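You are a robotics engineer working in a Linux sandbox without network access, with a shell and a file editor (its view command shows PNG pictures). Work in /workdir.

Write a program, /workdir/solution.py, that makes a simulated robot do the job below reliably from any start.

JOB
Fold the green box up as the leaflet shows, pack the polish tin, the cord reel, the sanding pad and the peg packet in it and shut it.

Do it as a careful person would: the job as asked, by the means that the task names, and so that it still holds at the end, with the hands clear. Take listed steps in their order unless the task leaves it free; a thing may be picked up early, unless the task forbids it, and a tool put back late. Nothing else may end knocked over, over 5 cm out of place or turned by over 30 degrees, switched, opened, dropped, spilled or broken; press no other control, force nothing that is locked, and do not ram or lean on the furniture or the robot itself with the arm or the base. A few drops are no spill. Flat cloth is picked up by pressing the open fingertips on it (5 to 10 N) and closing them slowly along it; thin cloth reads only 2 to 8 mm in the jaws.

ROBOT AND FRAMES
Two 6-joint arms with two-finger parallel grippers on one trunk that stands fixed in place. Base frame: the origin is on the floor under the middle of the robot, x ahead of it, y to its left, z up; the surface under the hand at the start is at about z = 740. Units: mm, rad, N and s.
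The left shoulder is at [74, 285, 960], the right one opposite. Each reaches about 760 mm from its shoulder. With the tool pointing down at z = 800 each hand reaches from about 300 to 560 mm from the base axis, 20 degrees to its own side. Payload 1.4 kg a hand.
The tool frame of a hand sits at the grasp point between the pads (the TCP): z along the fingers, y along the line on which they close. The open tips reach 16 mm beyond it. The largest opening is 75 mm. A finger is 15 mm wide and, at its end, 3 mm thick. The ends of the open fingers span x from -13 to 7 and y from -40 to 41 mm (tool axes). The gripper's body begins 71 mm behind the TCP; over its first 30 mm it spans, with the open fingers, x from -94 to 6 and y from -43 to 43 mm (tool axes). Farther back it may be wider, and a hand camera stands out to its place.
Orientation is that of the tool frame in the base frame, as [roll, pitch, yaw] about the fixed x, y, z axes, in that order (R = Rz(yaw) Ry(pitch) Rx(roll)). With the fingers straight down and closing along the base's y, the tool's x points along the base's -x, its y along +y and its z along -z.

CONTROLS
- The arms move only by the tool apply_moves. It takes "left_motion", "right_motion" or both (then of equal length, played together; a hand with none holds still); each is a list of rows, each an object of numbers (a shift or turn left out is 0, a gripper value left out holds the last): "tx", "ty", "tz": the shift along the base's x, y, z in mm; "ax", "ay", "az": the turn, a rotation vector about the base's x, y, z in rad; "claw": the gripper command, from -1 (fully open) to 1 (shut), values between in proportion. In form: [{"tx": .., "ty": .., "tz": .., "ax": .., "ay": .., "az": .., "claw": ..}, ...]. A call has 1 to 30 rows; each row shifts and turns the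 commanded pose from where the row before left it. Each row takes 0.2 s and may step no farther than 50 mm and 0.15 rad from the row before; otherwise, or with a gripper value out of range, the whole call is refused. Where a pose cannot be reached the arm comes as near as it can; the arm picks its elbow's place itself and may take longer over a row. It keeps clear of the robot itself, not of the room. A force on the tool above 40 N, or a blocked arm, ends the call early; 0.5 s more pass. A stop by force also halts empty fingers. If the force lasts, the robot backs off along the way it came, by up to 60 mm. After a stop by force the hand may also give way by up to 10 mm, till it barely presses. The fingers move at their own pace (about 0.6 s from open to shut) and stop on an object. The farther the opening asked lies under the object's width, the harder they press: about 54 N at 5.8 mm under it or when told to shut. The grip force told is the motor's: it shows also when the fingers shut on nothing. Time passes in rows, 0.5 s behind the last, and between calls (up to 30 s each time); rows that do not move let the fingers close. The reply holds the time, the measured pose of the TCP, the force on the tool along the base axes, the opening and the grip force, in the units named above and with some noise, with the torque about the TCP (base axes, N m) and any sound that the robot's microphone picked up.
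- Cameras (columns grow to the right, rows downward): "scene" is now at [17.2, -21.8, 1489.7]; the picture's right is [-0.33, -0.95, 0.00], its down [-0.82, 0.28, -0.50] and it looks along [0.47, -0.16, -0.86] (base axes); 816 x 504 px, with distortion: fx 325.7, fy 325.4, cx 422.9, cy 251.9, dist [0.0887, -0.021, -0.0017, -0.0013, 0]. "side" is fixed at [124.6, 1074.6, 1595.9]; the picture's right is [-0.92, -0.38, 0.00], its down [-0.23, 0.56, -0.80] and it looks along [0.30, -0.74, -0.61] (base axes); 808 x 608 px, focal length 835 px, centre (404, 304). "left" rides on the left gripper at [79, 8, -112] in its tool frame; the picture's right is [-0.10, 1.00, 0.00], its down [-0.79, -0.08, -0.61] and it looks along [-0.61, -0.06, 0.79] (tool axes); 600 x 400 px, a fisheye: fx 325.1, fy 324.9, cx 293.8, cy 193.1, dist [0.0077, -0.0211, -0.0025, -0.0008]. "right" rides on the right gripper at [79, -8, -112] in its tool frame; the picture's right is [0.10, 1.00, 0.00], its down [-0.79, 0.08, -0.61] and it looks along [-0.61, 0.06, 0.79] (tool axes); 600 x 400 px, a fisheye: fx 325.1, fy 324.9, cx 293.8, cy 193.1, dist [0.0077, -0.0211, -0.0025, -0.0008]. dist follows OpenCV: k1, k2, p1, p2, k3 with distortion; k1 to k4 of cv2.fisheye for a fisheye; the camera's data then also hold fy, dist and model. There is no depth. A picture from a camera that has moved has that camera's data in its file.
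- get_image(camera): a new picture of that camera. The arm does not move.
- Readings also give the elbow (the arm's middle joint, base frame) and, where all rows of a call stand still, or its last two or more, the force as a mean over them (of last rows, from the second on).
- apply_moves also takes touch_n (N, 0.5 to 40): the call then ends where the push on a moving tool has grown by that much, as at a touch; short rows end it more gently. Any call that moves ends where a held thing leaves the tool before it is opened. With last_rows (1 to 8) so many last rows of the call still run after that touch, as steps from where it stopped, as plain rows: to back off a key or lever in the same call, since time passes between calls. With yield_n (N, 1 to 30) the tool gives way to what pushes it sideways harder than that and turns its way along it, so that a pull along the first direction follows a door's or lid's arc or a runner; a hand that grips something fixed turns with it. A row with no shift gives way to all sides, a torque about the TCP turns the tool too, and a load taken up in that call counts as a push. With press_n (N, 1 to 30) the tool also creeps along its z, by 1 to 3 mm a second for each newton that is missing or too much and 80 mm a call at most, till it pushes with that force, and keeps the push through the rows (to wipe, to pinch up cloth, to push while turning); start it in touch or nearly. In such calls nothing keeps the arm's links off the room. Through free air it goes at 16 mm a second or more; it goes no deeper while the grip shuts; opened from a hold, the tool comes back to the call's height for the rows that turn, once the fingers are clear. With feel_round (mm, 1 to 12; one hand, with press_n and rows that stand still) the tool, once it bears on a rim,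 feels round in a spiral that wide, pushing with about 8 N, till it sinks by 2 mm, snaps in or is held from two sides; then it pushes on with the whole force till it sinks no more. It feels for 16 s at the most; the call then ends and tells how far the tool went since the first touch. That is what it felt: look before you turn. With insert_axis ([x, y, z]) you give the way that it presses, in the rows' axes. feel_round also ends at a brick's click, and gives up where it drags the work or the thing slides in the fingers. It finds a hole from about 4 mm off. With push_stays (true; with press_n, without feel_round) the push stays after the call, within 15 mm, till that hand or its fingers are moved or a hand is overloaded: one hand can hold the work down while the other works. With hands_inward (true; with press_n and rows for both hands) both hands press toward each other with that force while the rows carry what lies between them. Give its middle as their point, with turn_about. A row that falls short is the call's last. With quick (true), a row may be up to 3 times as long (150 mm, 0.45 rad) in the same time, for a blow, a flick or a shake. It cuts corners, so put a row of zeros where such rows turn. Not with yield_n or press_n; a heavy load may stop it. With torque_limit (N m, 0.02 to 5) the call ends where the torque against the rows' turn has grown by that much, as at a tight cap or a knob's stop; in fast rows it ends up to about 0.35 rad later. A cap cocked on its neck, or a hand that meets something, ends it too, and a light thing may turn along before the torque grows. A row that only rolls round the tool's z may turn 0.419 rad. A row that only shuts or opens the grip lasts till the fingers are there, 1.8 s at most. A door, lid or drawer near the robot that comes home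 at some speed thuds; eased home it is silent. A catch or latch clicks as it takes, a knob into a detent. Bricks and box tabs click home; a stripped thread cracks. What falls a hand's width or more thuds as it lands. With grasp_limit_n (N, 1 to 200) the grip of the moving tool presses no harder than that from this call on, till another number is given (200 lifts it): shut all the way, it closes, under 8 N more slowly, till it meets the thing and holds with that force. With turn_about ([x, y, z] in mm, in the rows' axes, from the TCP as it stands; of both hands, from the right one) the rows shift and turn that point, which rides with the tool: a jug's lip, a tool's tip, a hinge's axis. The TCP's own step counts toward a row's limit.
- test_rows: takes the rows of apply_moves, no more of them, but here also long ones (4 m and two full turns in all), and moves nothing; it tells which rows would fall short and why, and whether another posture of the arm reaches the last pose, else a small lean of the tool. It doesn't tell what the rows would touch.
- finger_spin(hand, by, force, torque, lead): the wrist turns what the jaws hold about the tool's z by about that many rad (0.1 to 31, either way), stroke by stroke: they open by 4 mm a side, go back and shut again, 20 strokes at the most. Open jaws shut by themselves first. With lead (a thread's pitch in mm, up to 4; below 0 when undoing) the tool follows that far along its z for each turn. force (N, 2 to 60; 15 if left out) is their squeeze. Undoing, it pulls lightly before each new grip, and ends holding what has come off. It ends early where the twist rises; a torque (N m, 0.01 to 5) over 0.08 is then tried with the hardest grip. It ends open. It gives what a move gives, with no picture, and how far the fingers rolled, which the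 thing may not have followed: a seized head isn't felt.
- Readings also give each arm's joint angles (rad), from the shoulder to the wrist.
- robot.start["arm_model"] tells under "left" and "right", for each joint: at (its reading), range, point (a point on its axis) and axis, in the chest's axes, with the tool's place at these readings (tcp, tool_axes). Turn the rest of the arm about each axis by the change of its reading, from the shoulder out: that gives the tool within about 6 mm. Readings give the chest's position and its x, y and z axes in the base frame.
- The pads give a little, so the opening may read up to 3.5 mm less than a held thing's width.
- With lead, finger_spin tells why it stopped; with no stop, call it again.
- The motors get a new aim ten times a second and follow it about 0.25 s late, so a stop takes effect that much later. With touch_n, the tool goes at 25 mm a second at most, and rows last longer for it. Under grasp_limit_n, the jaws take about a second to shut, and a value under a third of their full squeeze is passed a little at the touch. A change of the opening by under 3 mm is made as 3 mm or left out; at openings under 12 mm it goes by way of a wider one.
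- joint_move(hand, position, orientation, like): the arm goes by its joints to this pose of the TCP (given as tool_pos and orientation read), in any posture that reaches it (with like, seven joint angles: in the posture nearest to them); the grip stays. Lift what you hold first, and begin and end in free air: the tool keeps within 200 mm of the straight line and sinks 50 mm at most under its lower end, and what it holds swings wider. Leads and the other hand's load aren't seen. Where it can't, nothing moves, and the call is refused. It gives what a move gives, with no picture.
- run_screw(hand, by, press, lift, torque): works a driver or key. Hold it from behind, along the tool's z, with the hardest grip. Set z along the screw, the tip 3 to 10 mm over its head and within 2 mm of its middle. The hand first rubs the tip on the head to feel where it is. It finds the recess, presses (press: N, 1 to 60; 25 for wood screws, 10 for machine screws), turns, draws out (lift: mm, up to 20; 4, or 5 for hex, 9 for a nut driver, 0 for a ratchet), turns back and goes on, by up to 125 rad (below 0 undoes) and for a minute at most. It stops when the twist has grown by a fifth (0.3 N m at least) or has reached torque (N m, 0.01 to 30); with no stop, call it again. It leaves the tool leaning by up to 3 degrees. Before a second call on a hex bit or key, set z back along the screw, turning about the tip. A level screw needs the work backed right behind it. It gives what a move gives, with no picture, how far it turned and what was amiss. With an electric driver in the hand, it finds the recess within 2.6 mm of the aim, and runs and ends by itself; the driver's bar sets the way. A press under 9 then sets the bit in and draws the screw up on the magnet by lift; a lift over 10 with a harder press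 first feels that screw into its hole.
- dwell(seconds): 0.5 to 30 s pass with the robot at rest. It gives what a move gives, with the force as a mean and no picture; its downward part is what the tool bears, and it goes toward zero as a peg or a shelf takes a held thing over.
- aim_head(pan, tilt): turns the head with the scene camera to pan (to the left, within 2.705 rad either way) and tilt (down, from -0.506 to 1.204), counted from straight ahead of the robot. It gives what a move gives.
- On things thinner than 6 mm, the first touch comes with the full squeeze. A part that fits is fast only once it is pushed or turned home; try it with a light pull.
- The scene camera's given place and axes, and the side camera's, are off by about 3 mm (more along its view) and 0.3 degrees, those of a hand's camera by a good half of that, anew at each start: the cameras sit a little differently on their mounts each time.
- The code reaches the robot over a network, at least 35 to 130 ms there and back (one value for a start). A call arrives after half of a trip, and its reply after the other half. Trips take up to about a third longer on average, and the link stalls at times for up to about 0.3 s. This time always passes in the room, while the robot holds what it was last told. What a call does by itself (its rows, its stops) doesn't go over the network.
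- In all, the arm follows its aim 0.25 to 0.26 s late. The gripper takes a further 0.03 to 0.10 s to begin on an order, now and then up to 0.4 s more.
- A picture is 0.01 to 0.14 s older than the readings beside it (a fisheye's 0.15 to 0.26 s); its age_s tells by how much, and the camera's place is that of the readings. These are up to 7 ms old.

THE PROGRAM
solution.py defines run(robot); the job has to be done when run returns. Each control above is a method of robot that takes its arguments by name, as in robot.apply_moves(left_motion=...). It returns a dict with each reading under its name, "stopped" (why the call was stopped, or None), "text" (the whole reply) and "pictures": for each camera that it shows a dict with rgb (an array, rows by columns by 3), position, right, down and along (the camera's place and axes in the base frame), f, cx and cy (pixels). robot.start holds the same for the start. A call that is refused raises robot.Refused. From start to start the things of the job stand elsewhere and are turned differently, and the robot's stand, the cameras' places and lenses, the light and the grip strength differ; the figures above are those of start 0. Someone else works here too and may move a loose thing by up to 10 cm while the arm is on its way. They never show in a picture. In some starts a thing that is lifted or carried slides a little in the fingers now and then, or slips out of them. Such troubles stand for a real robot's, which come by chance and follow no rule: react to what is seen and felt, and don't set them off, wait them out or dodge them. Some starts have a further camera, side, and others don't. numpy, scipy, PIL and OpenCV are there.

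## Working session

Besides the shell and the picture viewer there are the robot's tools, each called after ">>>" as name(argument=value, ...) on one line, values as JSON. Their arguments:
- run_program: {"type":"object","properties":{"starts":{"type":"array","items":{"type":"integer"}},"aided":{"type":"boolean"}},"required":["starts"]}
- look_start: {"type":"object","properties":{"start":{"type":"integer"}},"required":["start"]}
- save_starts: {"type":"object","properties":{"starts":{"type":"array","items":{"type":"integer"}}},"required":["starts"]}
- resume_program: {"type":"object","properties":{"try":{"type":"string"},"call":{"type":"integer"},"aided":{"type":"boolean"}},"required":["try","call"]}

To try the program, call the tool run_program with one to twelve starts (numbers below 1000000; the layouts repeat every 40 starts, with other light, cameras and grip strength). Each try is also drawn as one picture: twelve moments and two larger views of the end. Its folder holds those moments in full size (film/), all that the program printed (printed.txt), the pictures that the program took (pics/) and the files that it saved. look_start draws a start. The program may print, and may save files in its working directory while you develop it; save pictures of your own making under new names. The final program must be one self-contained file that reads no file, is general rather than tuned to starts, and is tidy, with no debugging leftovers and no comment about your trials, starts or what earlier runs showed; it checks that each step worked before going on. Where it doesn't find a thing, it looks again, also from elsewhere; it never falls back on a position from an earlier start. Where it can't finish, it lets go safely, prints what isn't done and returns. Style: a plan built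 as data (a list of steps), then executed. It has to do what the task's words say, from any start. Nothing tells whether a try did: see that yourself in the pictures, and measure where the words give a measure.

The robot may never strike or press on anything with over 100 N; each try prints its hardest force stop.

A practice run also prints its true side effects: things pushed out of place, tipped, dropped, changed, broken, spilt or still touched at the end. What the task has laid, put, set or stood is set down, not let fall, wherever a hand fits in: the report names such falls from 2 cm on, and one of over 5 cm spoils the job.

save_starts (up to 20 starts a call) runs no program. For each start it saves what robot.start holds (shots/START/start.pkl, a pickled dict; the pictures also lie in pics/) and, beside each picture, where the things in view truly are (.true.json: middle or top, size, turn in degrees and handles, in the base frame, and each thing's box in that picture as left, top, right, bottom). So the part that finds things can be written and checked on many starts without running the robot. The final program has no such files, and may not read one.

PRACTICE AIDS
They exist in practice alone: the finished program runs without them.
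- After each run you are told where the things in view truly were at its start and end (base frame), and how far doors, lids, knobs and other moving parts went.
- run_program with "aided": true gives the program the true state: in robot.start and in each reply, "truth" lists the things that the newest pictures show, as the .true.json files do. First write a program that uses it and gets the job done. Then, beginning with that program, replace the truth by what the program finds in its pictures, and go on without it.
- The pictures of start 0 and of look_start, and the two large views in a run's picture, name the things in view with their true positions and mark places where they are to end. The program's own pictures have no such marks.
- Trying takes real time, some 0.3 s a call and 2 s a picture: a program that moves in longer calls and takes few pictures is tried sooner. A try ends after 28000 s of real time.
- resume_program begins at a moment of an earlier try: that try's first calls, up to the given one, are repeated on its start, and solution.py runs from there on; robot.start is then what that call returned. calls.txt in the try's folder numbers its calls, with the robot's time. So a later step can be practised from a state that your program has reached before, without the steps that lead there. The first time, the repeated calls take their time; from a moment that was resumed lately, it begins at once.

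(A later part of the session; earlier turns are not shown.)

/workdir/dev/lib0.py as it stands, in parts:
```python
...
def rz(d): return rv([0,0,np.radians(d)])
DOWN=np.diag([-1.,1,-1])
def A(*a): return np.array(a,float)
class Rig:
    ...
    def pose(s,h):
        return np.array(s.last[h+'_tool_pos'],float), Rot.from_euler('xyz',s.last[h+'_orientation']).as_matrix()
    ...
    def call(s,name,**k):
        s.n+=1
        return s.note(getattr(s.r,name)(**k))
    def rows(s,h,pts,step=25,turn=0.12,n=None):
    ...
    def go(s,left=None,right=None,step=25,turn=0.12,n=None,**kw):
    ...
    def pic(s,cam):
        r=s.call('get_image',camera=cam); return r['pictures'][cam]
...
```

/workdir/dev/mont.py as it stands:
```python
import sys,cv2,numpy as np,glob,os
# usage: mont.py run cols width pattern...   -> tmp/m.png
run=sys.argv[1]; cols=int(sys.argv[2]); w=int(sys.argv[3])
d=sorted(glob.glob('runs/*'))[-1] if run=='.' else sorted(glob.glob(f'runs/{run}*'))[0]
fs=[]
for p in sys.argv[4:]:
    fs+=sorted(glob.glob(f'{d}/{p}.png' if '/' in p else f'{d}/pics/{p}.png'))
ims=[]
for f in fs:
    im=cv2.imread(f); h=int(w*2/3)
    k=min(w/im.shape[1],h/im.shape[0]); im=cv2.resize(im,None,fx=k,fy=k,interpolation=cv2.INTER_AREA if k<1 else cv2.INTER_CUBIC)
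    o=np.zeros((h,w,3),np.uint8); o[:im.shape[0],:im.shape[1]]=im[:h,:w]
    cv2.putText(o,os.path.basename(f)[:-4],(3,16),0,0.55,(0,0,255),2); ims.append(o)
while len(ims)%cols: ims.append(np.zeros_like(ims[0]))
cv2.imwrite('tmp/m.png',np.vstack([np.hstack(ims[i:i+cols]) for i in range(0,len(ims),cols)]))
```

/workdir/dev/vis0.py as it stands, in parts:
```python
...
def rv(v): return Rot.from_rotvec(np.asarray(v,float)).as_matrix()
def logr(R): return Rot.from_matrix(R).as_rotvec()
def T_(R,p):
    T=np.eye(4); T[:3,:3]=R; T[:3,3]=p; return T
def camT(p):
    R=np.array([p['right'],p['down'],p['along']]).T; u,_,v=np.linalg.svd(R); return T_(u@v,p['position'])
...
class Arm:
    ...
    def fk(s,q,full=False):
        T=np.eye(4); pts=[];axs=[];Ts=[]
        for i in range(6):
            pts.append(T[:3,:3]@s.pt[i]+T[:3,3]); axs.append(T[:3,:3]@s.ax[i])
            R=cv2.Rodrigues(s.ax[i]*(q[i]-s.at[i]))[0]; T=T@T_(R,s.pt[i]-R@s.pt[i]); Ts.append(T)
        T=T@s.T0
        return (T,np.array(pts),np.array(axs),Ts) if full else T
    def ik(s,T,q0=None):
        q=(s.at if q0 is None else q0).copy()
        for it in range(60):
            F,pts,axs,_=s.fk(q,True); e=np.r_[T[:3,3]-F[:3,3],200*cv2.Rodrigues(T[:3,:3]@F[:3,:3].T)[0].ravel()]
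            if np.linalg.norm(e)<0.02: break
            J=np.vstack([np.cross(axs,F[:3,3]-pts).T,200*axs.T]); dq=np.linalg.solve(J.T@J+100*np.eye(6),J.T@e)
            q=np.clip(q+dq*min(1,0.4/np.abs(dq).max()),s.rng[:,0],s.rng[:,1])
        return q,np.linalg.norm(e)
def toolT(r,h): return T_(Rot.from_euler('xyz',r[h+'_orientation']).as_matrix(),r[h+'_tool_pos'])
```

```bash
cd /workdir; cat > tmp/cal3.py <<'E'
import sys; sys.path.insert(0,'dev')
from vis0 import *
st=pickle.load(open('shots/8/start.pkl','rb'))
names=['dq']*6+['bt']*3+['br']*3+['tt']*3+['tr']*3+['g']*6+['sg']*6+['gain']*6+['len']*2
names=np.array(names)
def model(arm,q,x,M):
    T,pts,axs,Ts=arm.fk(q,True); com=T[:3,3]-T[:3,2]*120-T[:3,0]*30
    tau=np.einsum('ij,ij->i',np.cross(com-pts,[0,0,-1]),axs)
    dq=x[:6]/200+x[18:24]/200*tau/300+x[24:30]/200*np.tanh(tau/5)+x[30:36]/200*(q-[.7,.6,1.6,.7,1.57,0])
    F,pts,_,_=arm.fk(q+dq,True)
    F=F.copy()
    for k,(i,j) in enumerate([(1,2),(2,3)]): d=pts[j]-pts[i]; F[:3,3]+=x[36+k]*d/np.linalg.norm(d)
    c=np.array([400,0,800.]); R=rv(x[9:12]/200)
    return T_(R,c-R@c+x[6:9])@F@T_(rv(x[15:18]/200),x[12:15])@M
for run in ['004_start8','004_start48']:
  D=pickle.load(open(f'tmp/{run}.pkl','rb'))
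  for h in ['left','right']:
    M=np.linalg.inv(toolT(st,h))@camT(st['pictures'][h])
    arm=Arm(D['model'][h]); ds=[d for d in D['pics'] if d['cam']==h and d['rms']<0.6 and np.sqrt(np.diag(d['C']))[:3].max()<4]
    for use in (['dq'],['dq','bt'],['dq','tt'],['dq','bt','br','tt'],['dq','bt','tt','br','g'],['dq','bt','tt','br','g','sg'],['dq','bt','tt','br','gain'],['dq','bt','tt','br','len'],['dq','bt','tt','br','tr','g','sg','gain','len']):
        m=np.isin(names,use)
        def errs(y):
            x=np.zeros(len(names)); x[m]=y; E=[];W=[]
            for d in ds:
                T=model(arm,d['q'],x,M); e=np.r_[T[:3,3]-d['T'][:3,3],200*logr(T[:3,:3]@d['T'][:3,:3].T)]
                W.append(np.linalg.solve(np.linalg.cholesky(d['C']*0.5+np.eye(6)*.09),e)); E.append((T@np.linalg.inv(M)-d['H2'])[:3,3])
            return np.array(W),np.array(E)
        s=least_squares(lambda y:np.r_[errs(y)[0].ravel(),y/20],np.zeros(m.sum()))
        W,E=errs(s.x); print(run[4:],h,use,'chi %.2f'%W.std(),'tcp rms',E.std(0), s.x.round(1) if len(use)<5 and 'bt' in use else '')
E
python3 tmp/cal3.py
```

```text
start8 left ['dq'] chi 5.87 tcp rms [2.39 4.26 2.99] 
start8 left ['dq', 'bt'] chi 4.07 tcp rms [1.99 2.43 2.13] [ -1.9  -2.5   3.4 -15.5  -3.2  17.  -16.2   3.   -0.5]
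start8 left ['dq', 'tt'] chi 5.74 tcp rms [2.41 4.1  2.69] 
start8 left ['dq', 'bt', 'br', 'tt'] chi 4.00 tcp rms [1.99 2.44 2.14] [  0.5  -2.8   3.1 -15.5  -4.3  17.1 -12.    8.5  -1.4   1.3  -0.7   2.7   0.5  -0.3  -0. ]
start8 left ['dq', 'bt', 'tt', 'br', 'g'] chi 3.97 tcp rms [1.99 2.43 2.16] 
start8 left ['dq', 'bt', 'tt', 'br', 'g', 'sg'] chi 3.75 tcp rms [1.82 2.38 2.08] 
start8 left ['dq', 'bt', 'tt', 'br', 'gain'] chi 3.94 tcp rms [1.95 2.48 2.14] 
start8 left ['dq', 'bt', 'tt', 'br', 'len'] chi 3.82 tcp rms [2.01 2.46 2.16] 
start8 left ['dq', 'bt', 'tt', 'br', 'tr', 'g', 'sg', 'gain', 'len'] chi 3.56 tcp rms [1.82 2.35 2.12] 
start8 right ['dq'] chi 2.40 tcp rms [1.07 1.24 1.46] 
start8 right ['dq', 'bt'] chi 2.05 tcp rms [1.22 1.1  0.97] [-1.2  2.7  2.2 -7.  -3.  -2.4 -3.3  0.6  5.8]
start8 right ['dq', 'tt'] chi 2.01 tcp rms [0.87 0.84 1.36] 
start8 right ['dq', 'bt', 'br', 'tt'] chi 1.27 tcp rms [0.73 0.76 0.55] [-0.9  3.1  2.7 -6.1 -5.3 -1.7 -1.  -1.1  7.1 -0.5 -3.3 -0.1 -2.3 -0.7 -0.3]
start8 right ['dq', 'bt', 'tt', 'br', 'g'] chi 1.15 tcp rms [0.71 0.66 0.48] 
start8 right ['dq', 'bt', 'tt', 'br', 'g', 'sg'] chi 1.10 tcp rms [0.66 0.65 0.46] 
start8 right ['dq', 'bt', 'tt', 'br', 'gain'] chi 1.12 tcp rms [0.73 0.67 0.38] 
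start8 right ['dq', 'bt', 'tt', 'br', 'len'] chi 1.20 tcp rms [0.75 0.78 0.48] 
start8 right ['dq', 'bt', 'tt', 'br', 'tr', 'g', 'sg', 'gain', 'len'] chi 0.80 tcp rms [0.63 0.63 0.38] 
start48 left ['dq'] chi 6.43 tcp rms [3.28 3.84 3.79] 
start48 left ['dq', 'bt'] chi 4.98 tcp rms [2.6  2.86 3.18] [ -0.   -4.3   6.4 -17.5  -2.9  18.4 -14.7   4.3   1.7]
start48 left ['dq', 'tt'] chi 6.05 tcp rms [2.55 4.33 3.26] 
start48 left ['dq', 'bt', 'br', 'tt'] chi 4.41 tcp rms [2.05 2.64 2.94] [  0.3  -5.9   3.8 -15.9  -4.2  16.5 -12.9   9.6  -7.7   2.6   0.7   2.6   1.8  -3.5  -3.2]
start48 left ['dq', 'bt', 'tt', 'br', 'g'] chi 4.35 tcp rms [2.06 2.63 2.96] 
start48 left ['dq', 'bt', 'tt', 'br', 'g', 'sg'] chi 4.15 tcp rms [1.93 2.61 2.88] 
start48 left ['dq', 'bt', 'tt', 'br', 'gain'] chi 4.36 tcp rms [2.06 2.67 2.91] 
start48 left ['dq', 'bt', 'tt', 'br', 'len'] chi 4.23 tcp rms [2.1  2.66 2.94] 
start48 left ['dq', 'bt', 'tt', 'br', 'tr', 'g', 'sg', 'gain', 'len'] chi 3.89 tcp rms [1.9  2.63 2.94] 
start48 right ['dq'] chi 2.44 tcp rms [0.8  1.19 1.87] 
start48 right ['dq', 'bt'] chi 1.71 tcp rms [0.72 1.18 0.93] [-1.   1.7  3.1 -7.6 -2.8 -2.2 -5.1 -1.4  6.4]
start48 right ['dq', 'tt'] chi 2.12 tcp rms [0.73 0.98 1.44] 
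start48 right ['dq', 'bt', 'br', 'tt'] chi 1.19 tcp rms [0.56 0.8  0.54] [-1.1  3.2  2.6 -6.3 -5.4 -1.8 -1.4 -1.7  7.4 -0.5 -3.8 -0.1  0.1  0.6 -2.2]
start48 right ['dq', 'bt', 'tt', 'br', 'g'] chi 0.95 tcp rms [0.55 0.63 0.45] 
start48 right ['dq', 'bt', 'tt', 'br', 'g', 'sg'] chi 0.92 tcp rms [0.54 0.65 0.44] 
start48 right ['dq', 'bt', 'tt', 'br', 'gain'] chi 1.04 tcp rms [0.56 0.66 0.4 ] 
start48 right ['dq', 'bt', 'tt', 'br', 'len'] chi 1.15 tcp rms [0.61 0.79 0.51] 
start48 right ['dq', 'bt', 'tt', 'br', 'tr', 'g', 'sg', 'gain', 'len'] chi 0.71 tcp rms [0.51 0.57 0.39] 
```

```bash
cd /workdir; cat > tmp/cal4.py <<'E'
exec(open('tmp/cal3.py').read().split("for run in")[0])
for run in ['004_start8','004_start48']:
  D=pickle.load(open(f'tmp/{run}.pkl','rb'))
  for h in ['left']:
    M=np.linalg.inv(toolT(st,h))@camT(st['pictures'][h])
    arm=Arm(D['model'][h]); ds=[d for d in D['pics'] if d['cam']==h and d['rms']<0.6 and np.sqrt(np.diag(d['C']))[:3].max()<4]
    for use in (['dq','bt','br','tt'],):
        m=np.isin(names,use)
        def errs(y):
            x=np.zeros(len(names)); x[m]=y; E=[];W=[]
            for d in ds:
                T=model(arm,d['q'],x,M); e=np.r_[T[:3,3]-d['T'][:3,3],200*logr(T[:3,:3]@d['T'][:3,:3].T)]
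                W.append(np.linalg.solve(np.linalg.cholesky(d['C']*0.5+np.eye(6)*.09),e)); E.append(np.r_[(T@np.linalg.inv(M)-d['H2'])[:3,3],np.degrees(e[3:]/200)])
            return np.array(W),np.array(E)
        s=least_squares(lambda y:np.r_[errs(y)[0].ravel(),y/20],np.zeros(m.sum()),loss='cauchy')
        W,E=errs(s.x); print(run[4:],h,use,'chi %.2f'%W.std(),'tcp rms',E.std(0), s.x.round(1))
        for d,e in zip(ds,E): print('  ',d['q'],e,arm.ik(d['H'])[1].round(2))
E
python3 tmp/cal4.py
```

```text
start8 left ['dq', 'bt', 'br', 'tt'] chi 4.26 tcp rms [2.09 2.51 2.26 0.4  0.34 0.17] [  0.2   0.6   0.2 -15.2  -4.3  17.6 -13.7   7.8   2.    0.6  -1.7   2.    0.2   1.2  -0.5]
   [ 0.9   0.21  2.16  0.49  1.64 -0.58] [  8.49 -10.09   9.03  -1.6   -1.26  -0.03] 0.02
   [0.77 0.74 1.47 0.54 1.22 0.58] [-0.34 -1.56 -0.95  0.09 -0.4   0.49] 0.01
   [0.83 0.56 1.44 1.04 1.72 0.87] [-0.3  -0.31 -0.23  0.01  0.07 -0.04] 0.0
   [ 1.09  0.5   1.65  0.5   1.76 -0.75] [-0.53 -1.9  -0.18  0.29 -0.17 -0.01] 0.0
   [ 0.69  0.77  1.13  1.16  1.62 -0.02] [ 0.37  0.34 -0.17  0.03 -0.01  0.1 ] 0.0
   [0.66 0.18 2.1  0.54 1.46 1.14] [-0.17  0.15 -0.19 -0.04  0.23 -0.  ] 0.0
   [ 0.86  0.74  1.25  1.07  1.76 -0.05] [-0.21  0.03 -0.25  0.07 -0.02 -0.09] 0.01
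   [0.88 0.66 1.43 0.6  1.92 1.  ] [-0.3  -2.06 -0.65  0.   -0.29  0.36] 0.0
   [0.49 0.71 1.4  1.   1.64 0.58] [ 0.06  0.2   0.6  -0.01  0.13 -0.02] 0.0
   [0.53 0.74 1.44 0.97 1.6  0.42] [-0.72 -0.41  0.39  0.12  0.03  0.02] 0.0
   [0.89 1.14 0.61 1.18 1.97 0.87] [ 1.26 -1.18  0.16 -0.09 -0.55  0.36] 0.02
   [ 0.97  0.21  2.    0.64  1.71 -0.68] [-0.55 -0.93 -1.22  0.21 -0.21 -0.07] 0.0
   [ 0.96  0.27  2.38 -0.05  1.94 -0.61] [ 0.48  1.97 -1.07  0.02 -0.07  0.23] 0.0
   [ 1.    0.79  1.34  0.99  1.63 -0.49] [-0.15 -0.06 -0.71  0.05 -0.23  0.06] 0.0
   [ 1.02  0.75  1.35  0.91  1.57 -0.12] [-1.1  -2.1  -1.02  0.1  -0.15  0.17] 0.0
   [0.47 0.55 1.77 0.52 1.27 0.8 ] [ 0.56  1.12  0.13 -0.11  0.08  0.08] 0.01
   [ 1.04  0.64  1.75  0.59  2.   -0.57] [-0.08 -0.2   0.45  0.01  0.08 -0.13] 0.02
start48 left ['dq', 'bt', 'br', 'tt'] chi 4.78 tcp rms [2.22 2.76 3.13 0.29 0.29 0.15] [ -0.1  -1.4   0.1 -15.6  -4.2  17.2 -15.4   9.1  -2.4   2.   -0.5   1.6   1.5  -1.9  -2.8]
   [ 0.9   0.19  2.17  0.46  1.64 -0.57] [  9.05 -11.15  12.63  -0.95  -1.08  -0.03] 0.0
   [0.77 0.74 1.46 0.55 1.22 0.59] [-0.41 -1.49 -0.67  0.09 -0.3   0.39] 0.01
   [0.83 0.55 1.47 1.03 1.73 0.88] [-0.63 -0.31 -0.41 -0.13  0.2  -0.07] 0.0
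   [ 1.1   0.49  1.66  0.5   1.77 -0.74] [-0.56 -1.98 -0.25  0.33 -0.26  0.15] 0.0
   [ 0.69  0.77  1.12  1.16  1.62 -0.02] [ 0.36  0.67 -0.35  0.14 -0.02  0.02] 0.0
   [0.67 0.17 2.1  0.54 1.46 1.14] [-0.23 -0.39 -0.26 -0.18  0.17 -0.2 ] 0.01
   [ 0.86  0.73  1.26  1.07  1.76 -0.04] [-0.04  0.17 -0.56  0.17  0.03 -0.01] 0.01
   [0.88 0.65 1.43 0.61 1.92 1.  ] [-0.25 -2.09 -0.68 -0.15 -0.11  0.26] 0.0
   [0.49 0.7  1.42 0.99 1.64 0.58] [0.59 0.68 0.1  0.04 0.15 0.  ] 0.01
   [0.53 0.72 1.45 0.96 1.6  0.42] [-0.37  0.28  0.04  0.19  0.01 -0.01] 0.0
   [0.89 1.16 0.59 1.2  1.98 0.87] [ 1.26 -1.66  0.38 -0.25 -0.26  0.25] 0.01
   [ 0.98  0.21  2.01  0.64  1.71 -0.67] [-0.26 -0.7  -1.27  0.31 -0.28  0.04] 0.0
   [ 0.97  0.26  2.39 -0.04  1.94 -0.6 ] [ 0.7   1.79 -1.57  0.08 -0.13  0.33] 0.0
   [ 1.    0.79  1.34  0.99  1.64 -0.48] [-0.18 -0.66 -0.65  0.15 -0.14  0.07] 0.01
   [ 1.02  0.75  1.36  0.92  1.57 -0.12] [-1.31 -2.15 -1.53  0.14 -0.14  0.12] 0.0
   [0.48 0.54 1.79 0.52 1.28 0.81] [ 0.69  1.1   0.13 -0.13  0.03 -0.09] 0.0
   [ 1.04  0.63  1.76  0.59  2.   -0.56] [ 0.24 -0.45  0.33  0.04  0.11 -0.03] 0.0
```

```bash
cd /workdir; cat > tmp/cal5.py <<'E'
exec(open('tmp/cal3.py').read().split("for run in")[0])
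D=pickle.load(open(f'tmp/004_start8.pkl','rb')); out={}
for h in ['left','right']:
    M=np.linalg.inv(toolT(st,h))@camT(st['pictures'][h])
    arm=Arm(D['model'][h]); ds=[d for d in D['pics'] if d['cam']==h and d['rms']<0.6 and np.sqrt(np.diag(d['C']))[:3].max()<4]
    if h=='left': ds=ds[1:]
    m=np.isin(names,['dq','bt','br','tt'])
    def errs(y):
        x=np.zeros(len(names)); x[m]=y; W=[]
        for d in ds:
            T=model(arm,d['q'],x,M); e=np.r_[T[:3,3]-d['T'][:3,3],200*logr(T[:3,:3]@d['T'][:3,:3].T)]
            W.append(np.linalg.solve(np.linalg.cholesky(d['C']*0.5+np.eye(6)*.09),e))
        return np.array(W)
    s=least_squares(lambda y:np.r_[errs(y).ravel(),y/np.r_[[20]*9,[3]*3,[2]*3]],np.zeros(m.sum()),loss='soft_l1')
    out[h]=s.x.round(2).tolist()
print('CAL8 =',out)
E
python3 tmp/cal5.py | tee dev/cal8.py
cat > dev/lib1.py <<'E'
np.set_printoptions(precision=1, suppress=True, linewidth=200)
inv=np.linalg.inv
def lean(az,tilt,spin=0):
    """fingers point down and toward azimuth az by tilt; spin: camera side direction = azimuth spin+180"""
    a=np.radians(az); return rv(np.radians(tilt)*A(np.sin(a),-np.cos(a),0))@rz(spin)@DOWN
class CRig(Rig):
    def __init__(s,robot,cal,B):
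        s.buf=[]
        super().__init__(robot); s.cal={h:np.array(v) for h,v in cal.items()}; s.B=B
        s.arm={h:Arm(robot.start['arm_model'][h]) for h in cal} if 'arm_model' in robot.start else {h:Arm(MODEL[h]) for h in cal}
    def note(s,r):
        old=getattr(s,'last',{}); super().note(r); s.last={**old,**r}; return r
    def q(s,h): return s.arm[h].ik(T_(*s.pose(h)[::-1]),np.array(s.last[h+'_joint angles'])[s.arm[h].k])[0]
    def parts(s,h):
        x=s.cal[h]; c=A(400,0,800); R=rv(x[9:12]/200)
        return T_(R,c-R@c+x[6:9]),T_(np.eye(3),x[12:15]),x[:6]/200
    def true(s,h):
        L,Rr,dq=s.parts(h); return inv(s.B)@L@s.arm[h].fk(s.q(h)+dq)@Rr
    def tocmd(s,h,p,R,tip):
        L,Rr,dq=s.parts(h); T=s.B@T_(R,p-R@tip)
        q,e=s.arm[h].ik(inv(L)@T@inv(Rr),s.q(h)+dq)
        if e>1: s.p('UNREACH',h,p,e,q)
        F=s.arm[h].fk(q-dq); return F[:3,3],F[:3,:3]
    def to(s,left=None,right=None,tip=(0,0,16),**kw):
        a={}
        for h,pts in (('left',left),('right',right)):
            if pts is not None: a[h]=[(*s.tocmd(h,np.asarray(p[0],float),p[1],A(*tip)),*p[2:]) for p in (pts if isinstance(pts,list) else [pts])]
        return s.go(**a,**kw)
    def p(s,*a):
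        with open('out.txt','a') as f: print(*a,file=f)
    def show(s,h,tag='',tip=(0,0,16)):
        T=s.true(h); p,R=s.pose(h); c,Rc=s.cmd[h]
        s.p(f"[{s.n}] {tag} {h[0]} tip={(T@np.r_[tip,1])[:3]} lag={s.B[:3,:3].T@(c-p)} F={s.B[:3,:3].T@s.last[h+'_wrist_force']} open={s.last[h+'_opening']}", 'STOP' if s.last['stopped'] else '', s.last.get('sound',''))
    def angles(s,tag=''):
        b=s.truth.get('green box',{})
        s.p('   ',tag,'t',s.last['time'],'box',b.get('centre'),b.get('yaw'),b.get('tilt'),{k[10:]:t['now'] for k,t in s.truth.items() if 'now' in t and abs(t['now'])>0.5})
    def wait(s,t): return s.call('dwell',seconds=t)
def boxT(x,y,deg): return T_(rz(deg),A(x,y,740))
E
python3 -c "
import pickle,numpy as np;print(pickle.load(open('tmp/poses.pkl','rb'))[8][2]*180/np.pi)"
cat > dev/e3.py <<'E'
def run(robot):
    g=CRig(robot,CAL8,boxT(384,-27,2.8))
    # right holds the base; left lifts the near side by its edge
    Rr=lean(90,30,90)
    Rl=lean(0,0,0)
    g.to(left=((-160,30,60),Rl,1),right=((20,-50,60),Rr,1),step=40)
    for z in (15,6,3,0,-3,-6,-9):
        g.to(right=((20,-50,z),Rr),left=((-145,30,max(z,-3)),Rl),step=10); g.show('right',z); g.show('left',z)
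    g.pic('left')
    for u in (-139,-135,-131,-127):
        g.to(left=((u,30,-2),Rl)); g.show('left',u)
    g.pic('left'); g.angles()
    for a in (5,10,20,35,50,70,90):
        r=44; g.to(left=((-86.5-7*0-r*np.cos(np.radians(a)),30,r*np.sin(np.radians(a))-2),Rl),step=4); g.show('left',a); g.pic('right'); g.angles()
    g.pic('side')
    g.to(left=((-160,30,60),Rl)); g.pic('side'); g.angles()
    g.to(right=((20,-50,60),Rr))
E
cat > dev/mk.sh <<'E'
#!/bin/bash
cd /workdir; cat dev/lib0.py dev/vis0.py dev/lib1.py dev/cal8.py dev/$1.py > solution.py; python3 -m py_compile solution.py
E
chmod +x dev/mk.sh; dev/mk.sh e3
```

```text
CAL8 = {'left': [-1.58, 1.54, -1.07, -14.53, -4.27, 17.45, -17.01, 4.98, 2.27, 0.46, -1.85, 0.29, 0.13, 1.32, -0.53], 'right': [-0.97, 2.96, 3.11, -6.43, -5.31, -1.72, -0.9, -0.87, 7.33, -0.58, -3.29, -0.02, -2.29, -0.68, -0.28]}
2.85490479684276
```

>>> run_program(starts=[8], aided=true)

```text
start 8: the program ran to its end; ended at 23 s after 32 calls; force stops 0; side effects: none; picture: runs/005_start8/film.png
truly, at the start (base frame, mm): green box middle [384.0, -27.0, 741.0], turned 3.0 degrees; polish tin middle [382.0, -286.0, 750.0], turned 178.0 degrees; green box inside top [384.0, -25.0, 743.0], turned 3.0 degrees; cord reel middle [547.0, -278.0, 751.0], turned 79.0 degrees; sanding pad middle [291.0, -368.0, 750.0], turned -25.0 degrees; peg packet middle [245.0, -227.0, 750.0], turned 78.0 degrees; green box left side middle [274.0, -32.0, 741.0], turned to 0.0 degrees (shut 90.0, open 0.0); green box left back ear middle [269.0, 78.0, 741.0], turned to 0.0 degrees (shut 90.0, open 0.0); green box left front ear middle [280.0, -145.0, 741.0], turned to -0.0 degrees (shut 90.0, open 0.0); green box back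 wall middle [379.0, 84.0, 741.0], turned to -0.0 degrees (shut 90.0, open 0.0); green box front wall middle [390.0, -138.0, 741.0], turned to -0.0 degrees (shut 90.0, open 0.0); green box wall top middle [391.0, -165.0, 741.0], turned to -0.0 degrees (shut 90.0, open 0.0); green box left lid wing middle [273.0, 187.0, 741.0], turned to 0.0 degrees (shut 90.0, open 0.0); green box inner wall middle [393.0, -192.0, 741.0], turned to 0.0 degrees (shut 90.0, open 0.0); green box right side middle [495.0, -21.0, 741.0], turned to 0.0 degrees (shut 90.0, open 0.0); green box lid middle [374.0, 189.0, 741.0], turned to 0.0 degrees (shut 90.0, open 0.0)
truly, at the end (base frame, mm): green box middle [396.0, -25.0, 742.0], turned 4.0 degrees; polish tin middle [382.0, -286.0, 750.0], turned 178.0 degrees; green box inside top [396.0, -24.0, 743.0], turned 4.0 degrees; cord reel middle [547.0, -278.0, 751.0], turned 79.0 degrees; sanding pad middle [291.0, -368.0, 750.0], turned -25.0 degrees; peg packet middle [245.0, -227.0, 750.0], turned 78.0 degrees; green box left side middle [286.0, -33.0, 742.0], turned to -0.0 degrees (shut 90.0, open 0.0); green box front wall middle [404.0, -136.0, 742.0], turned to 0.0 degrees (shut 90.0, open 0.0); green box wall top middle [406.0, -163.0, 742.0], turned to -0.0 degrees (shut 90.0, open 0.0); green box left back ear middle [279.0, 77.0, 742.0], turned to 0.0 degrees (shut 90.0, open 0.0); green box inner wall middle [407.0, -190.0, 742.0], turned to 0.0 degrees (shut 90.0, open 0.0); green box left front ear middle [294.0, -145.0, 742.0], turned to 0.0 degrees (shut 90.0, open 0.0); green box right front ear middle [514.0, -130.0, 742.0], turned to 0.0 degrees (shut 90.0, open 0.0); green box back wall middle [389.0, 85.0, 742.0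], turned to -0.0 degrees (shut 90.0, open 0.0); green box left lid wing middle [281.0, 187.0, 742.0], turned to 0.0 degrees (shut 90.0, open 0.0); green box right side middle [507.0, -18.0, 742.0], turned to -0.0 degrees (shut 90.0, open 0.0)
truly, parts that move: green box left side turns from 90 (shut) to 0 (open) degrees: 0 at the start, 0 to 0 on the way, -0 at the end; green box left back ear turns from 90 (shut) to 0 (open) degrees: 0 at the start, 0 to 0 on the way, 0 at the end; green box left front ear turns from 90 (shut) to 0 (open) degrees: -0 at the start, -0 to -0 on the way, 0 at the end; green box back wall turns from 90 (shut) to 0 (open) degrees: -0 at the start, -0 to -0 on the way, -0 at the end; green box front wall turns from 90 (shut) to 0 (open) degrees: -0 at the start, -0 to -0 on the way, 0 at the end; green box wall top turns from 90 (shut) to 0 (open) degrees: -0 at the start, -0 to -0 on the way, -0 at the end; green box left lid wing turns from 90 (shut) to 0 (open) degrees: 0 at the start, 0 to 0 on the way, 0 at the end; green box inner wall turns from 90 (shut) to 0 (open) degrees: 0 at the start, 0 to 0 on the way, 0 at the end
```

```bash
cd /workdir; cat $(ls -d runs/* | tail -1)/out.txt;  python3 dev/mont.py . 3 500 '0[1-9]*'
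```

```text
[2] 15 r tip=[ -11.6 -111.6   58.3] lag=[ 34.   60.3 -44.6] F=[-0.5  0.   1.4] open=0.0  
[2] 15 l tip=[-148.1   28.7   16.4] lag=[ 3.   1.2 -1.3] F=[-2.2  3.5  0.5] open=0.0  
[3] 6 r tip=[ -12.  -111.6   48.7] lag=[ 34.4  60.3 -44.1] F=[-0.4 -0.1  2.4] open=0.0  
[3] 6 l tip=[-147.5   28.4    7. ] lag=[ 2.4  1.4 -0.9] F=[-0.3  0.4  0. ] open=0.0  
[4] 3 r tip=[ -11.7 -111.4   46.6] lag=[ 34.1  60.2 -44.9] F=[0.4 0.1 1.7] open=0.0  
[4] 3 l tip=[-147.3   28.6    4.3] lag=[ 2.2  1.2 -1.2] F=[-0.1 -0.4  0. ] open=0.0  
[5] 0 r tip=[ -13.4 -112.    43.1] lag=[ 35.7  60.7 -44.4] F=[-0.1  0.2  0.8] open=0.0  
[5] 0 l tip=[-146.4   28.9    1.9] lag=[ 1.4  1.  -1.9] F=[-0.1  0.6  0.7] open=0.0  
[6] -3 r tip=[ -12.1 -112.2   39.8] lag=[ 34.4  61.  -44.1] F=[-3.9 -0.4  1.1] open=0.0  
[6] -3 l tip=[-145.6   28.    -0.1] lag=[ 0.6  1.9 -2.8] F=[-0.6 -0.2  0.4] open=0.0  
[7] -6 r tip=[ -11.9 -112.    37. ] lag=[ 34.2  60.7 -44.4] F=[-0.3  0.1  0.5] open=0.0  
[7] -6 l tip=[-145.6   28.    -0.1] lag=[ 0.6  1.9 -2.8] F=[-0.7 -0.4  0.6] open=0.0  
[8] -9 r tip=[ -11.4 -111.9   34.5] lag=[ 33.7  60.7 -44.8] F=[0.4 0.8 1. ] open=0.0  
[8] -9 l tip=[-145.6   28.    -0.1] lag=[ 0.6  1.9 -2.8] F=[-0.4 -0.1  0.9] open=0.0  
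[10] -139 l tip=[-140.4   29.2   -0.9] lag=[ 1.3  0.7 -1.1] F=[-1.3  2.1  0.2] open=0.0  
[11] -135 l tip=[-136.6   29.5   -0.8] lag=[ 1.6  0.4 -1.2] F=[-1.1  1.6  0.3] open=0.0  
[12] -131 l tip=[-132.9   28.9   -0.9] lag=[ 1.8  1.  -1.1] F=[-2.9  2.8  0.9] open=0.0  
[13] -127 l tip=[-128.9   28.8   -0.8] lag=[ 1.8  1.1 -1.2] F=[-3.   3.2  0.8] open=0.0  
     t 12.1 box [396.0, -25.0, 742.0] 4.0 0 {}
[15] 5 l tip=[-131.4   30.    -0.3] lag=[ 1.  -0.   2.1] F=[ 0.6 -2.3 -0.7] open=0.0  
     t 13.1 box [396.0, -25.0, 742.0] 4.0 0 {}
[17] 10 l tip=[-131.    30.2    3.5] lag=[ 1.1 -0.2  2. ] F=[-0.7  2.6 -0.5] open=0.0  
     t 13.9 box [396.0, -25.0, 742.0] 4.0 0 {}
[19] 20 l tip=[-129.4   30.1   10.7] lag=[ 1.5 -0.1  2.2] F=[ 2.4 -3.7 -1.9] open=0.0  
     t 14.9 box [396.0, -25.0, 742.0] 4.0 0 {}
[21] 35 l tip=[-124.5   30.1   21.3] lag=[ 1.9 -0.1  1.9] F=[-0.5 -0.2 -1. ] open=0.0  
     t 16.2 box [396.0, -25.0, 742.0] 4.0 0 {}
[23] 50 l tip=[-117.8   30.5   28.9] lag=[ 2.8 -0.4  2.7] F=[-1.1  0.2 -0.7] open=0.0  
     t 17.4 box [396.0, -25.0, 742.0] 4.0 0 {}
[25] 70 l tip=[-103.4   29.7   39.3] lag=[1.8 0.2 0.1] F=[-3.   2.3 -0.2] open=0.0  
     t 18.8 box [396.0, -25.0, 742.0] 4.0 0 {}
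[27] 90 l tip=[-88.9  28.7  43. ] lag=[ 2.4  1.1 -0.9] F=[-0.7  1.2 -0.3] open=0.0  
     t 20.2 box [396.0, -25.0, 742.0] 4.0 0 {}
     t 21.6 box [396.0, -25.0, 742.0] 4.0 0 {}
```

View /workdir/tmp/m.png

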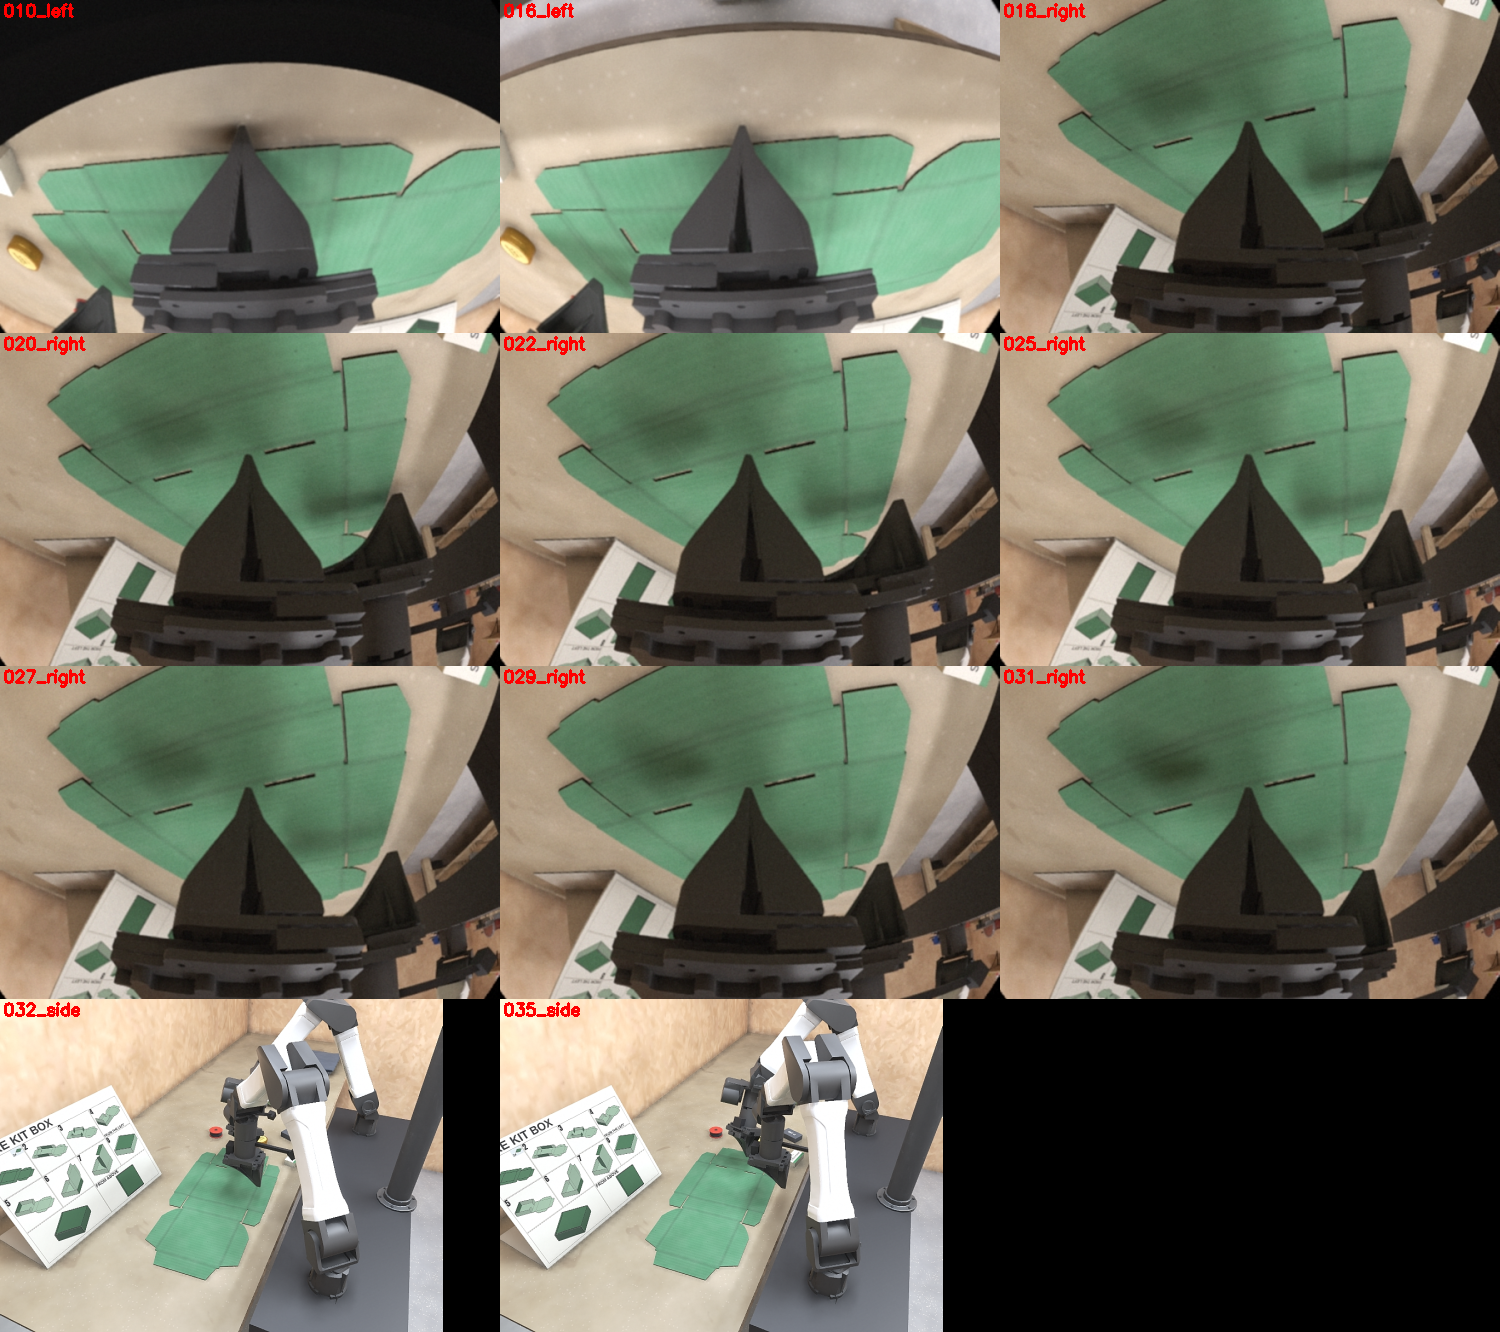

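```bash
cd /workdir; python3 - <<'E'
s=open('dev/lib1.py').read()
s=s.replace("old=getattr(s,'last',{}); super().note(r); s.last={**old,**r}; return r","""old=getattr(s,'last',{}); super().note(r); s.last={**old,**r}
        x=r['text'].split('head pan, tilt')[-1].split('\\n')[1:]
        if x: s.p(f'  [{s.n}] TEXT',' | '.join(x))
        ex=[l for l in r['text'].split('\\n') if 'sound' in l.lower() or 'heard' in l.lower()]
        if ex: s.p(f'  [{s.n}] SND',ex)
        return r""")
open('dev/lib1.py','w').write(s)
E
cat > dev/e4.py <<'E'
def run(robot):
    g=CRig(robot,CAL8,boxT(384,-27,2.8))
    Rr=lean(90,30,90)
    Rl=lean(0,0,0)
    g.to(left=((-160,30,60),Rl,1),right=((20,-50,60),Rr,1),step=40); g.show('right')
    g.pic('scene'); g.pic('side')
    for h in ('left','right'): g.cmd[h]=g.pose(h)
    def test(h,p,R):
        keep=dict(g.cmd); pt=g.tocmd(h,A(*p),R,A(0,0,16)); rows=g.rows(h,[pt],step=10,turn=1,n=20); g.cmd=keep
        r=robot.test_rows(**{h+'_motion':rows}); g.p(h,p,{k:v for k,v in r.items() if k not in('truth','pictures')})
    test('right',(20,-50,60),Rr)
    test('right',(20,-50,60),lean(90,45,90))
    test('right',(20,-50,60),lean(90,45,0))
E
dev/mk.sh e4
```

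```text
(no output)
```

>>> run_program(starts=[8])

```text
start 8: the program ran to its end; ended at 3 s after 6 calls; force stops 0; side effects: none; picture: runs/006_start8/film.png
truly, at the start (base frame, mm): green box middle [384.0, -27.0, 741.0], turned 3.0 degrees; polish tin middle [382.0, -286.0, 750.0], turned 178.0 degrees; green box inside top [384.0, -25.0, 743.0], turned 3.0 degrees; cord reel middle [547.0, -278.0, 751.0], turned 79.0 degrees; sanding pad middle [291.0, -368.0, 750.0], turned -25.0 degrees; peg packet middle [245.0, -227.0, 750.0], turned 78.0 degrees; green box left side middle [274.0, -32.0, 741.0], turned to 0.0 degrees (shut 90.0, open 0.0); green box left back ear middle [269.0, 78.0, 741.0], turned to 0.0 degrees (shut 90.0, open 0.0); green box left front ear middle [280.0, -145.0, 741.0], turned to -0.0 degrees (shut 90.0, open 0.0); green box back wall middle [379.0, 84.0, 741.0], turned to -0.0 degrees (shut 90.0, open 0.0); green box front wall middle [390.0, -138.0, 741.0], turned to -0.0 degrees (shut 90.0, open 0.0); green box wall top middle [391.0, -165.0, 741.0], turned to -0.0 degrees (shut 90.0, open 0.0); green box left lid wing middle [273.0, 187.0, 741.0], turned to 0.0 degrees (shut 90.0, open 0.0); green box inner wall middle [393.0, -192.0, 741.0], turned to 0.0 degrees (shut 90.0, open 0.0); green box right side middle [495.0, -21.0, 741.0], turned to 0.0 degrees (shut 90.0, open 0.0); green box lid middle [374.0, 189.0, 741.0], turned to 0.0 degrees (shut 90.0, open 0.0)
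truly, at the end (base frame, mm): green box middle [384.0, -27.0, 741.0], turned 3.0 degrees; polish tin middle [382.0, -286.0, 750.0], turned 178.0 degrees; green box inside top [384.0, -25.0, 743.0], turned 3.0 degrees; cord reel middle [547.0, -278.0, 751.0], turned 79.0 degrees; sanding pad middle [291.0, -368.0, 750.0], turned -25.0 degrees; peg packet middle [245.0, -227.0, 750.0], turned 78.0 degrees; green box left side middle [274.0, -32.0, 741.0], turned to 0.0 degrees (shut 90.0, open 0.0); green box front wall middle [390.0, -138.0, 741.0], turned to -0.0 degrees (shut 90.0, open 0.0); green box wall top middle [391.0, -165.0, 741.0], turned to -0.0 degrees (shut 90.0, open 0.0); green box left back ear middle [269.0, 78.0, 741.0], turned to 0.0 degrees (shut 90.0, open 0.0); green box inner wall middle [393.0, -192.0, 741.0], turned to 0.0 degrees (shut 90.0, open 0.0); green box left front ear middle [280.0, -145.0, 741.0], turned to -0.0 degrees (shut 90.0, open 0.0); green box right front ear middle [500.0, -134.0, 741.0], turned to -0.0 degrees (shut 90.0, open 0.0); green box back wall middle [379.0, 84.0, 741.0], turned to -0.0 degrees (shut 90.0, open 0.0); green box right side middle [495.0, -21.0, 741.0], turned to 0.0 degrees (shut 90.0, open 0.0); green box left lid wing middle [273.0, 187.0, 741.0], turned to 0.0 degrees (shut 90.0, open 0.0)
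truly, parts that move: green box left side turns from 90 (shut) to 0 (open) degrees: 0 at the start, 0 to 0 on the way, 0 at the end; green box left back ear turns from 90 (shut) to 0 (open) degrees: 0 at the start, 0 to 0 on the way, 0 at the end; green box left front ear turns from 90 (shut) to 0 (open) degrees: -0 at the start, -0 to -0 on the way, -0 at the end; green box back wall turns from 90 (shut) to 0 (open) degrees: -0 at the start, -0 to -0 on the way, -0 at the end; green box front wall turns from 90 (shut) to 0 (open) degrees: -0 at the start, -0 to -0 on the way, -0 at the end; green box wall top turns from 90 (shut) to 0 (open) degrees: -0 at the start, -0 to -0 on the way, -0 at the end; green box left lid wing turns from 90 (shut) to 0 (open) degrees: 0 at the start, 0 to 0 on the way, 0 at the end; green box inner wall turns from 90 (shut) to 0 (open) degrees: 0 at the start, 0 to 0 on the way, 0 at the end
```

```bash
cd /workdir; cat $(ls -d runs/* | tail -1)/out.txt;  python3 dev/mont.py . 2 800 '00[1-9]*'
```

```text
[1]  r tip=[ -15.1 -111.6  103.3] lag=[ 37.5  60.2 -44.7] F=[-0.6 -0.2  0. ] open=0.0  
right (20, -50, 60) {'stopped': None, 'text': 'every row is in reach', 'every row is in reach': ''}
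right (20, -50, 60) {'stopped': None, 'text': 'every row is in reach', 'every row is in reach': ''}
right (20, -50, 60) {'stopped': None, 'text': 'every row is in reach', 'every row is in reach': ''}
```

View /workdir/tmp/m.png

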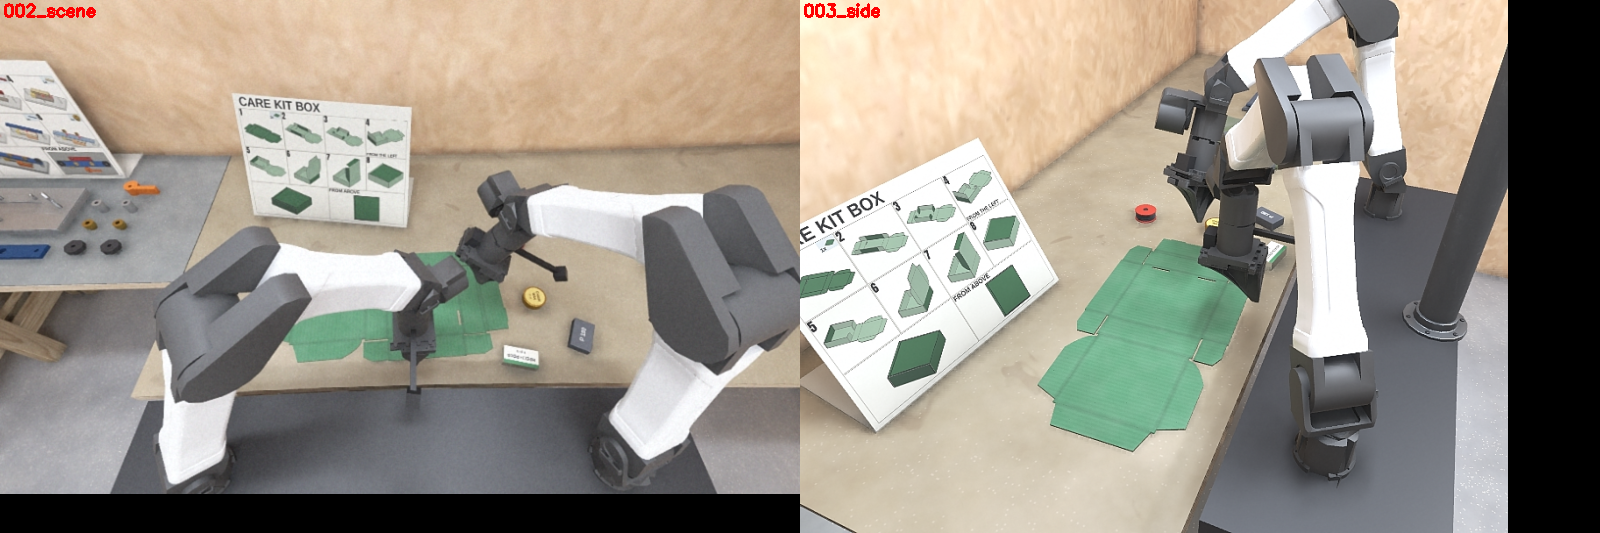

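```bash
cd /workdir; cat runs/006_start8/calls.txt; cat > dev/e4.py <<'E'
def run(robot):
    g=CRig(robot,CAL8,boxT(384,-27,2.8))
    Rr=lean(90,30,90)
    Rl=lean(0,0,0)
    g.p(g.cmd)
    r=g.to(left=((-160,30,60),Rl,1),right=((20,-50,60),Rr,1),step=40); g.show('right'); g.p(r['text']); g.p(g.cmd, Rot.from_matrix(g.cmd['right'][1]).as_euler('xyz')*57.3)
    r=g.wait(1); g.show('right')
    g.cmd['right']=g.pose('right')
    r=g.to(right=((20,-50,60),Rr,1),step=40); g.show('right'); g.p(r['text'])
E
dev/mk.sh e4
```

```text
1 2.8 s apply_moves
2 2.8 s get_image
3 2.9 s get_image
4 3.0 s test_rows
5 3.0 s test_rows
6 3.1 s test_rows
```

>>> run_program(starts=[8])

```text
start 8: the program ran to its end; ended at 6 s after 3 calls; force stops 0; side effects: none; picture: runs/007_start8/film.png
truly, at the start (base frame, mm): green box middle [384.0, -27.0, 741.0], turned 3.0 degrees; polish tin middle [382.0, -286.0, 750.0], turned 178.0 degrees; green box inside top [384.0, -25.0, 743.0], turned 3.0 degrees; cord reel middle [547.0, -278.0, 751.0], turned 79.0 degrees; sanding pad middle [291.0, -368.0, 750.0], turned -25.0 degrees; peg packet middle [245.0, -227.0, 750.0], turned 78.0 degrees; green box left side middle [274.0, -32.0, 741.0], turned to 0.0 degrees (shut 90.0, open 0.0); green box left back ear middle [269.0, 78.0, 741.0], turned to 0.0 degrees (shut 90.0, open 0.0); green box left front ear middle [280.0, -145.0, 741.0], turned to -0.0 degrees (shut 90.0, open 0.0); green box back wall middle [379.0, 84.0, 741.0], turned to -0.0 degrees (shut 90.0, open 0.0); green box front wall middle [390.0, -138.0, 741.0], turned to -0.0 degrees (shut 90.0, open 0.0); green box wall top middle [391.0, -165.0, 741.0], turned to -0.0 degrees (shut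 90.0, open 0.0); green box left lid wing middle [273.0, 187.0, 741.0], turned to 0.0 degrees (shut 90.0, open 0.0); green box inner wall middle [393.0, -192.0, 741.0], turned to 0.0 degrees (shut 90.0, open 0.0); green box right side middle [495.0, -21.0, 741.0], turned to 0.0 degrees (shut 90.0, open 0.0); green box lid middle [374.0, 189.0, 741.0], turned to 0.0 degrees (shut 90.0, open 0.0)
truly, at the end (base frame, mm): green box middle [384.0, -27.0, 741.0], turned 3.0 degrees; polish tin middle [382.0, -286.0, 750.0], turned 178.0 degrees; green box inside top [384.0, -25.0, 743.0], turned 3.0 degrees; cord reel middle [547.0, -278.0, 751.0], turned 79.0 degrees; sanding pad middle [291.0, -368.0, 750.0], turned -25.0 degrees; peg packet middle [245.0, -227.0, 750.0], turned 78.0 degrees; green box front wall middle [390.0, -138.0, 741.0], turned to -0.0 degrees (shut 90.0, open 0.0); green box left side middle [274.0, -32.0, 741.0], turned to 0.0 degrees (shut 90.0, open 0.0); green box wall top middle [391.0, -165.0, 741.0], turned to -0.0 degrees (shut 90.0, open 0.0); green box left back ear middle [269.0, 78.0, 741.0], turned to 0.0 degrees (shut 90.0, open 0.0); green box right front ear middle [500.0, -134.0, 741.0], turned to -0.0 degrees (shut 90.0, open 0.0); green box inner wall middle [393.0, -192.0, 741.0], turned to 0.0 degrees (shut 90.0, open 0.0); green box right side middle [495.0, -21.0, 741.0], turned to 0.0 degrees (shut 90.0, open 0.0); green box left front ear middle [280.0, -145.0, 741.0], turned to -0.0 degrees (shut 90.0, open 0.0); green box back wall middle [379.0, 84.0, 741.0], turned to -0.0 degrees (shut 90.0, open 0.0); green box right back ear middle [489.0, 89.0, 741.0], turned to 0.0 degrees (shut 90.0, open 0.0)
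truly, parts that move: green box left side turns from 90 (shut) to 0 (open) degrees: 0 at the start, 0 to 0 on the way, 0 at the end; green box left back ear turns from 90 (shut) to 0 (open) degrees: 0 at the start, 0 to 0 on the way, 0 at the end; green box left front ear turns from 90 (shut) to 0 (open) degrees: -0 at the start, -0 to -0 on the way, -0 at the end; green box back wall turns from 90 (shut) to 0 (open) degrees: -0 at the start, -0 to -0 on the way, -0 at the end; green box front wall turns from 90 (shut) to 0 (open) degrees: -0 at the start, -0 to -0 on the way, -0 at the end; green box wall top turns from 90 (shut) to 0 (open) degrees: -0 at the start, -0 to -0 on the way, -0 at the end; green box left lid wing turns from 90 (shut) to 0 (open) degrees: 0 at the start, 0 to 0 on the way, 0 at the end; green box inner wall turns from 90 (shut) to 0 (open) degrees: 0 at the start, 0 to 0 on the way, 0 at the end
```

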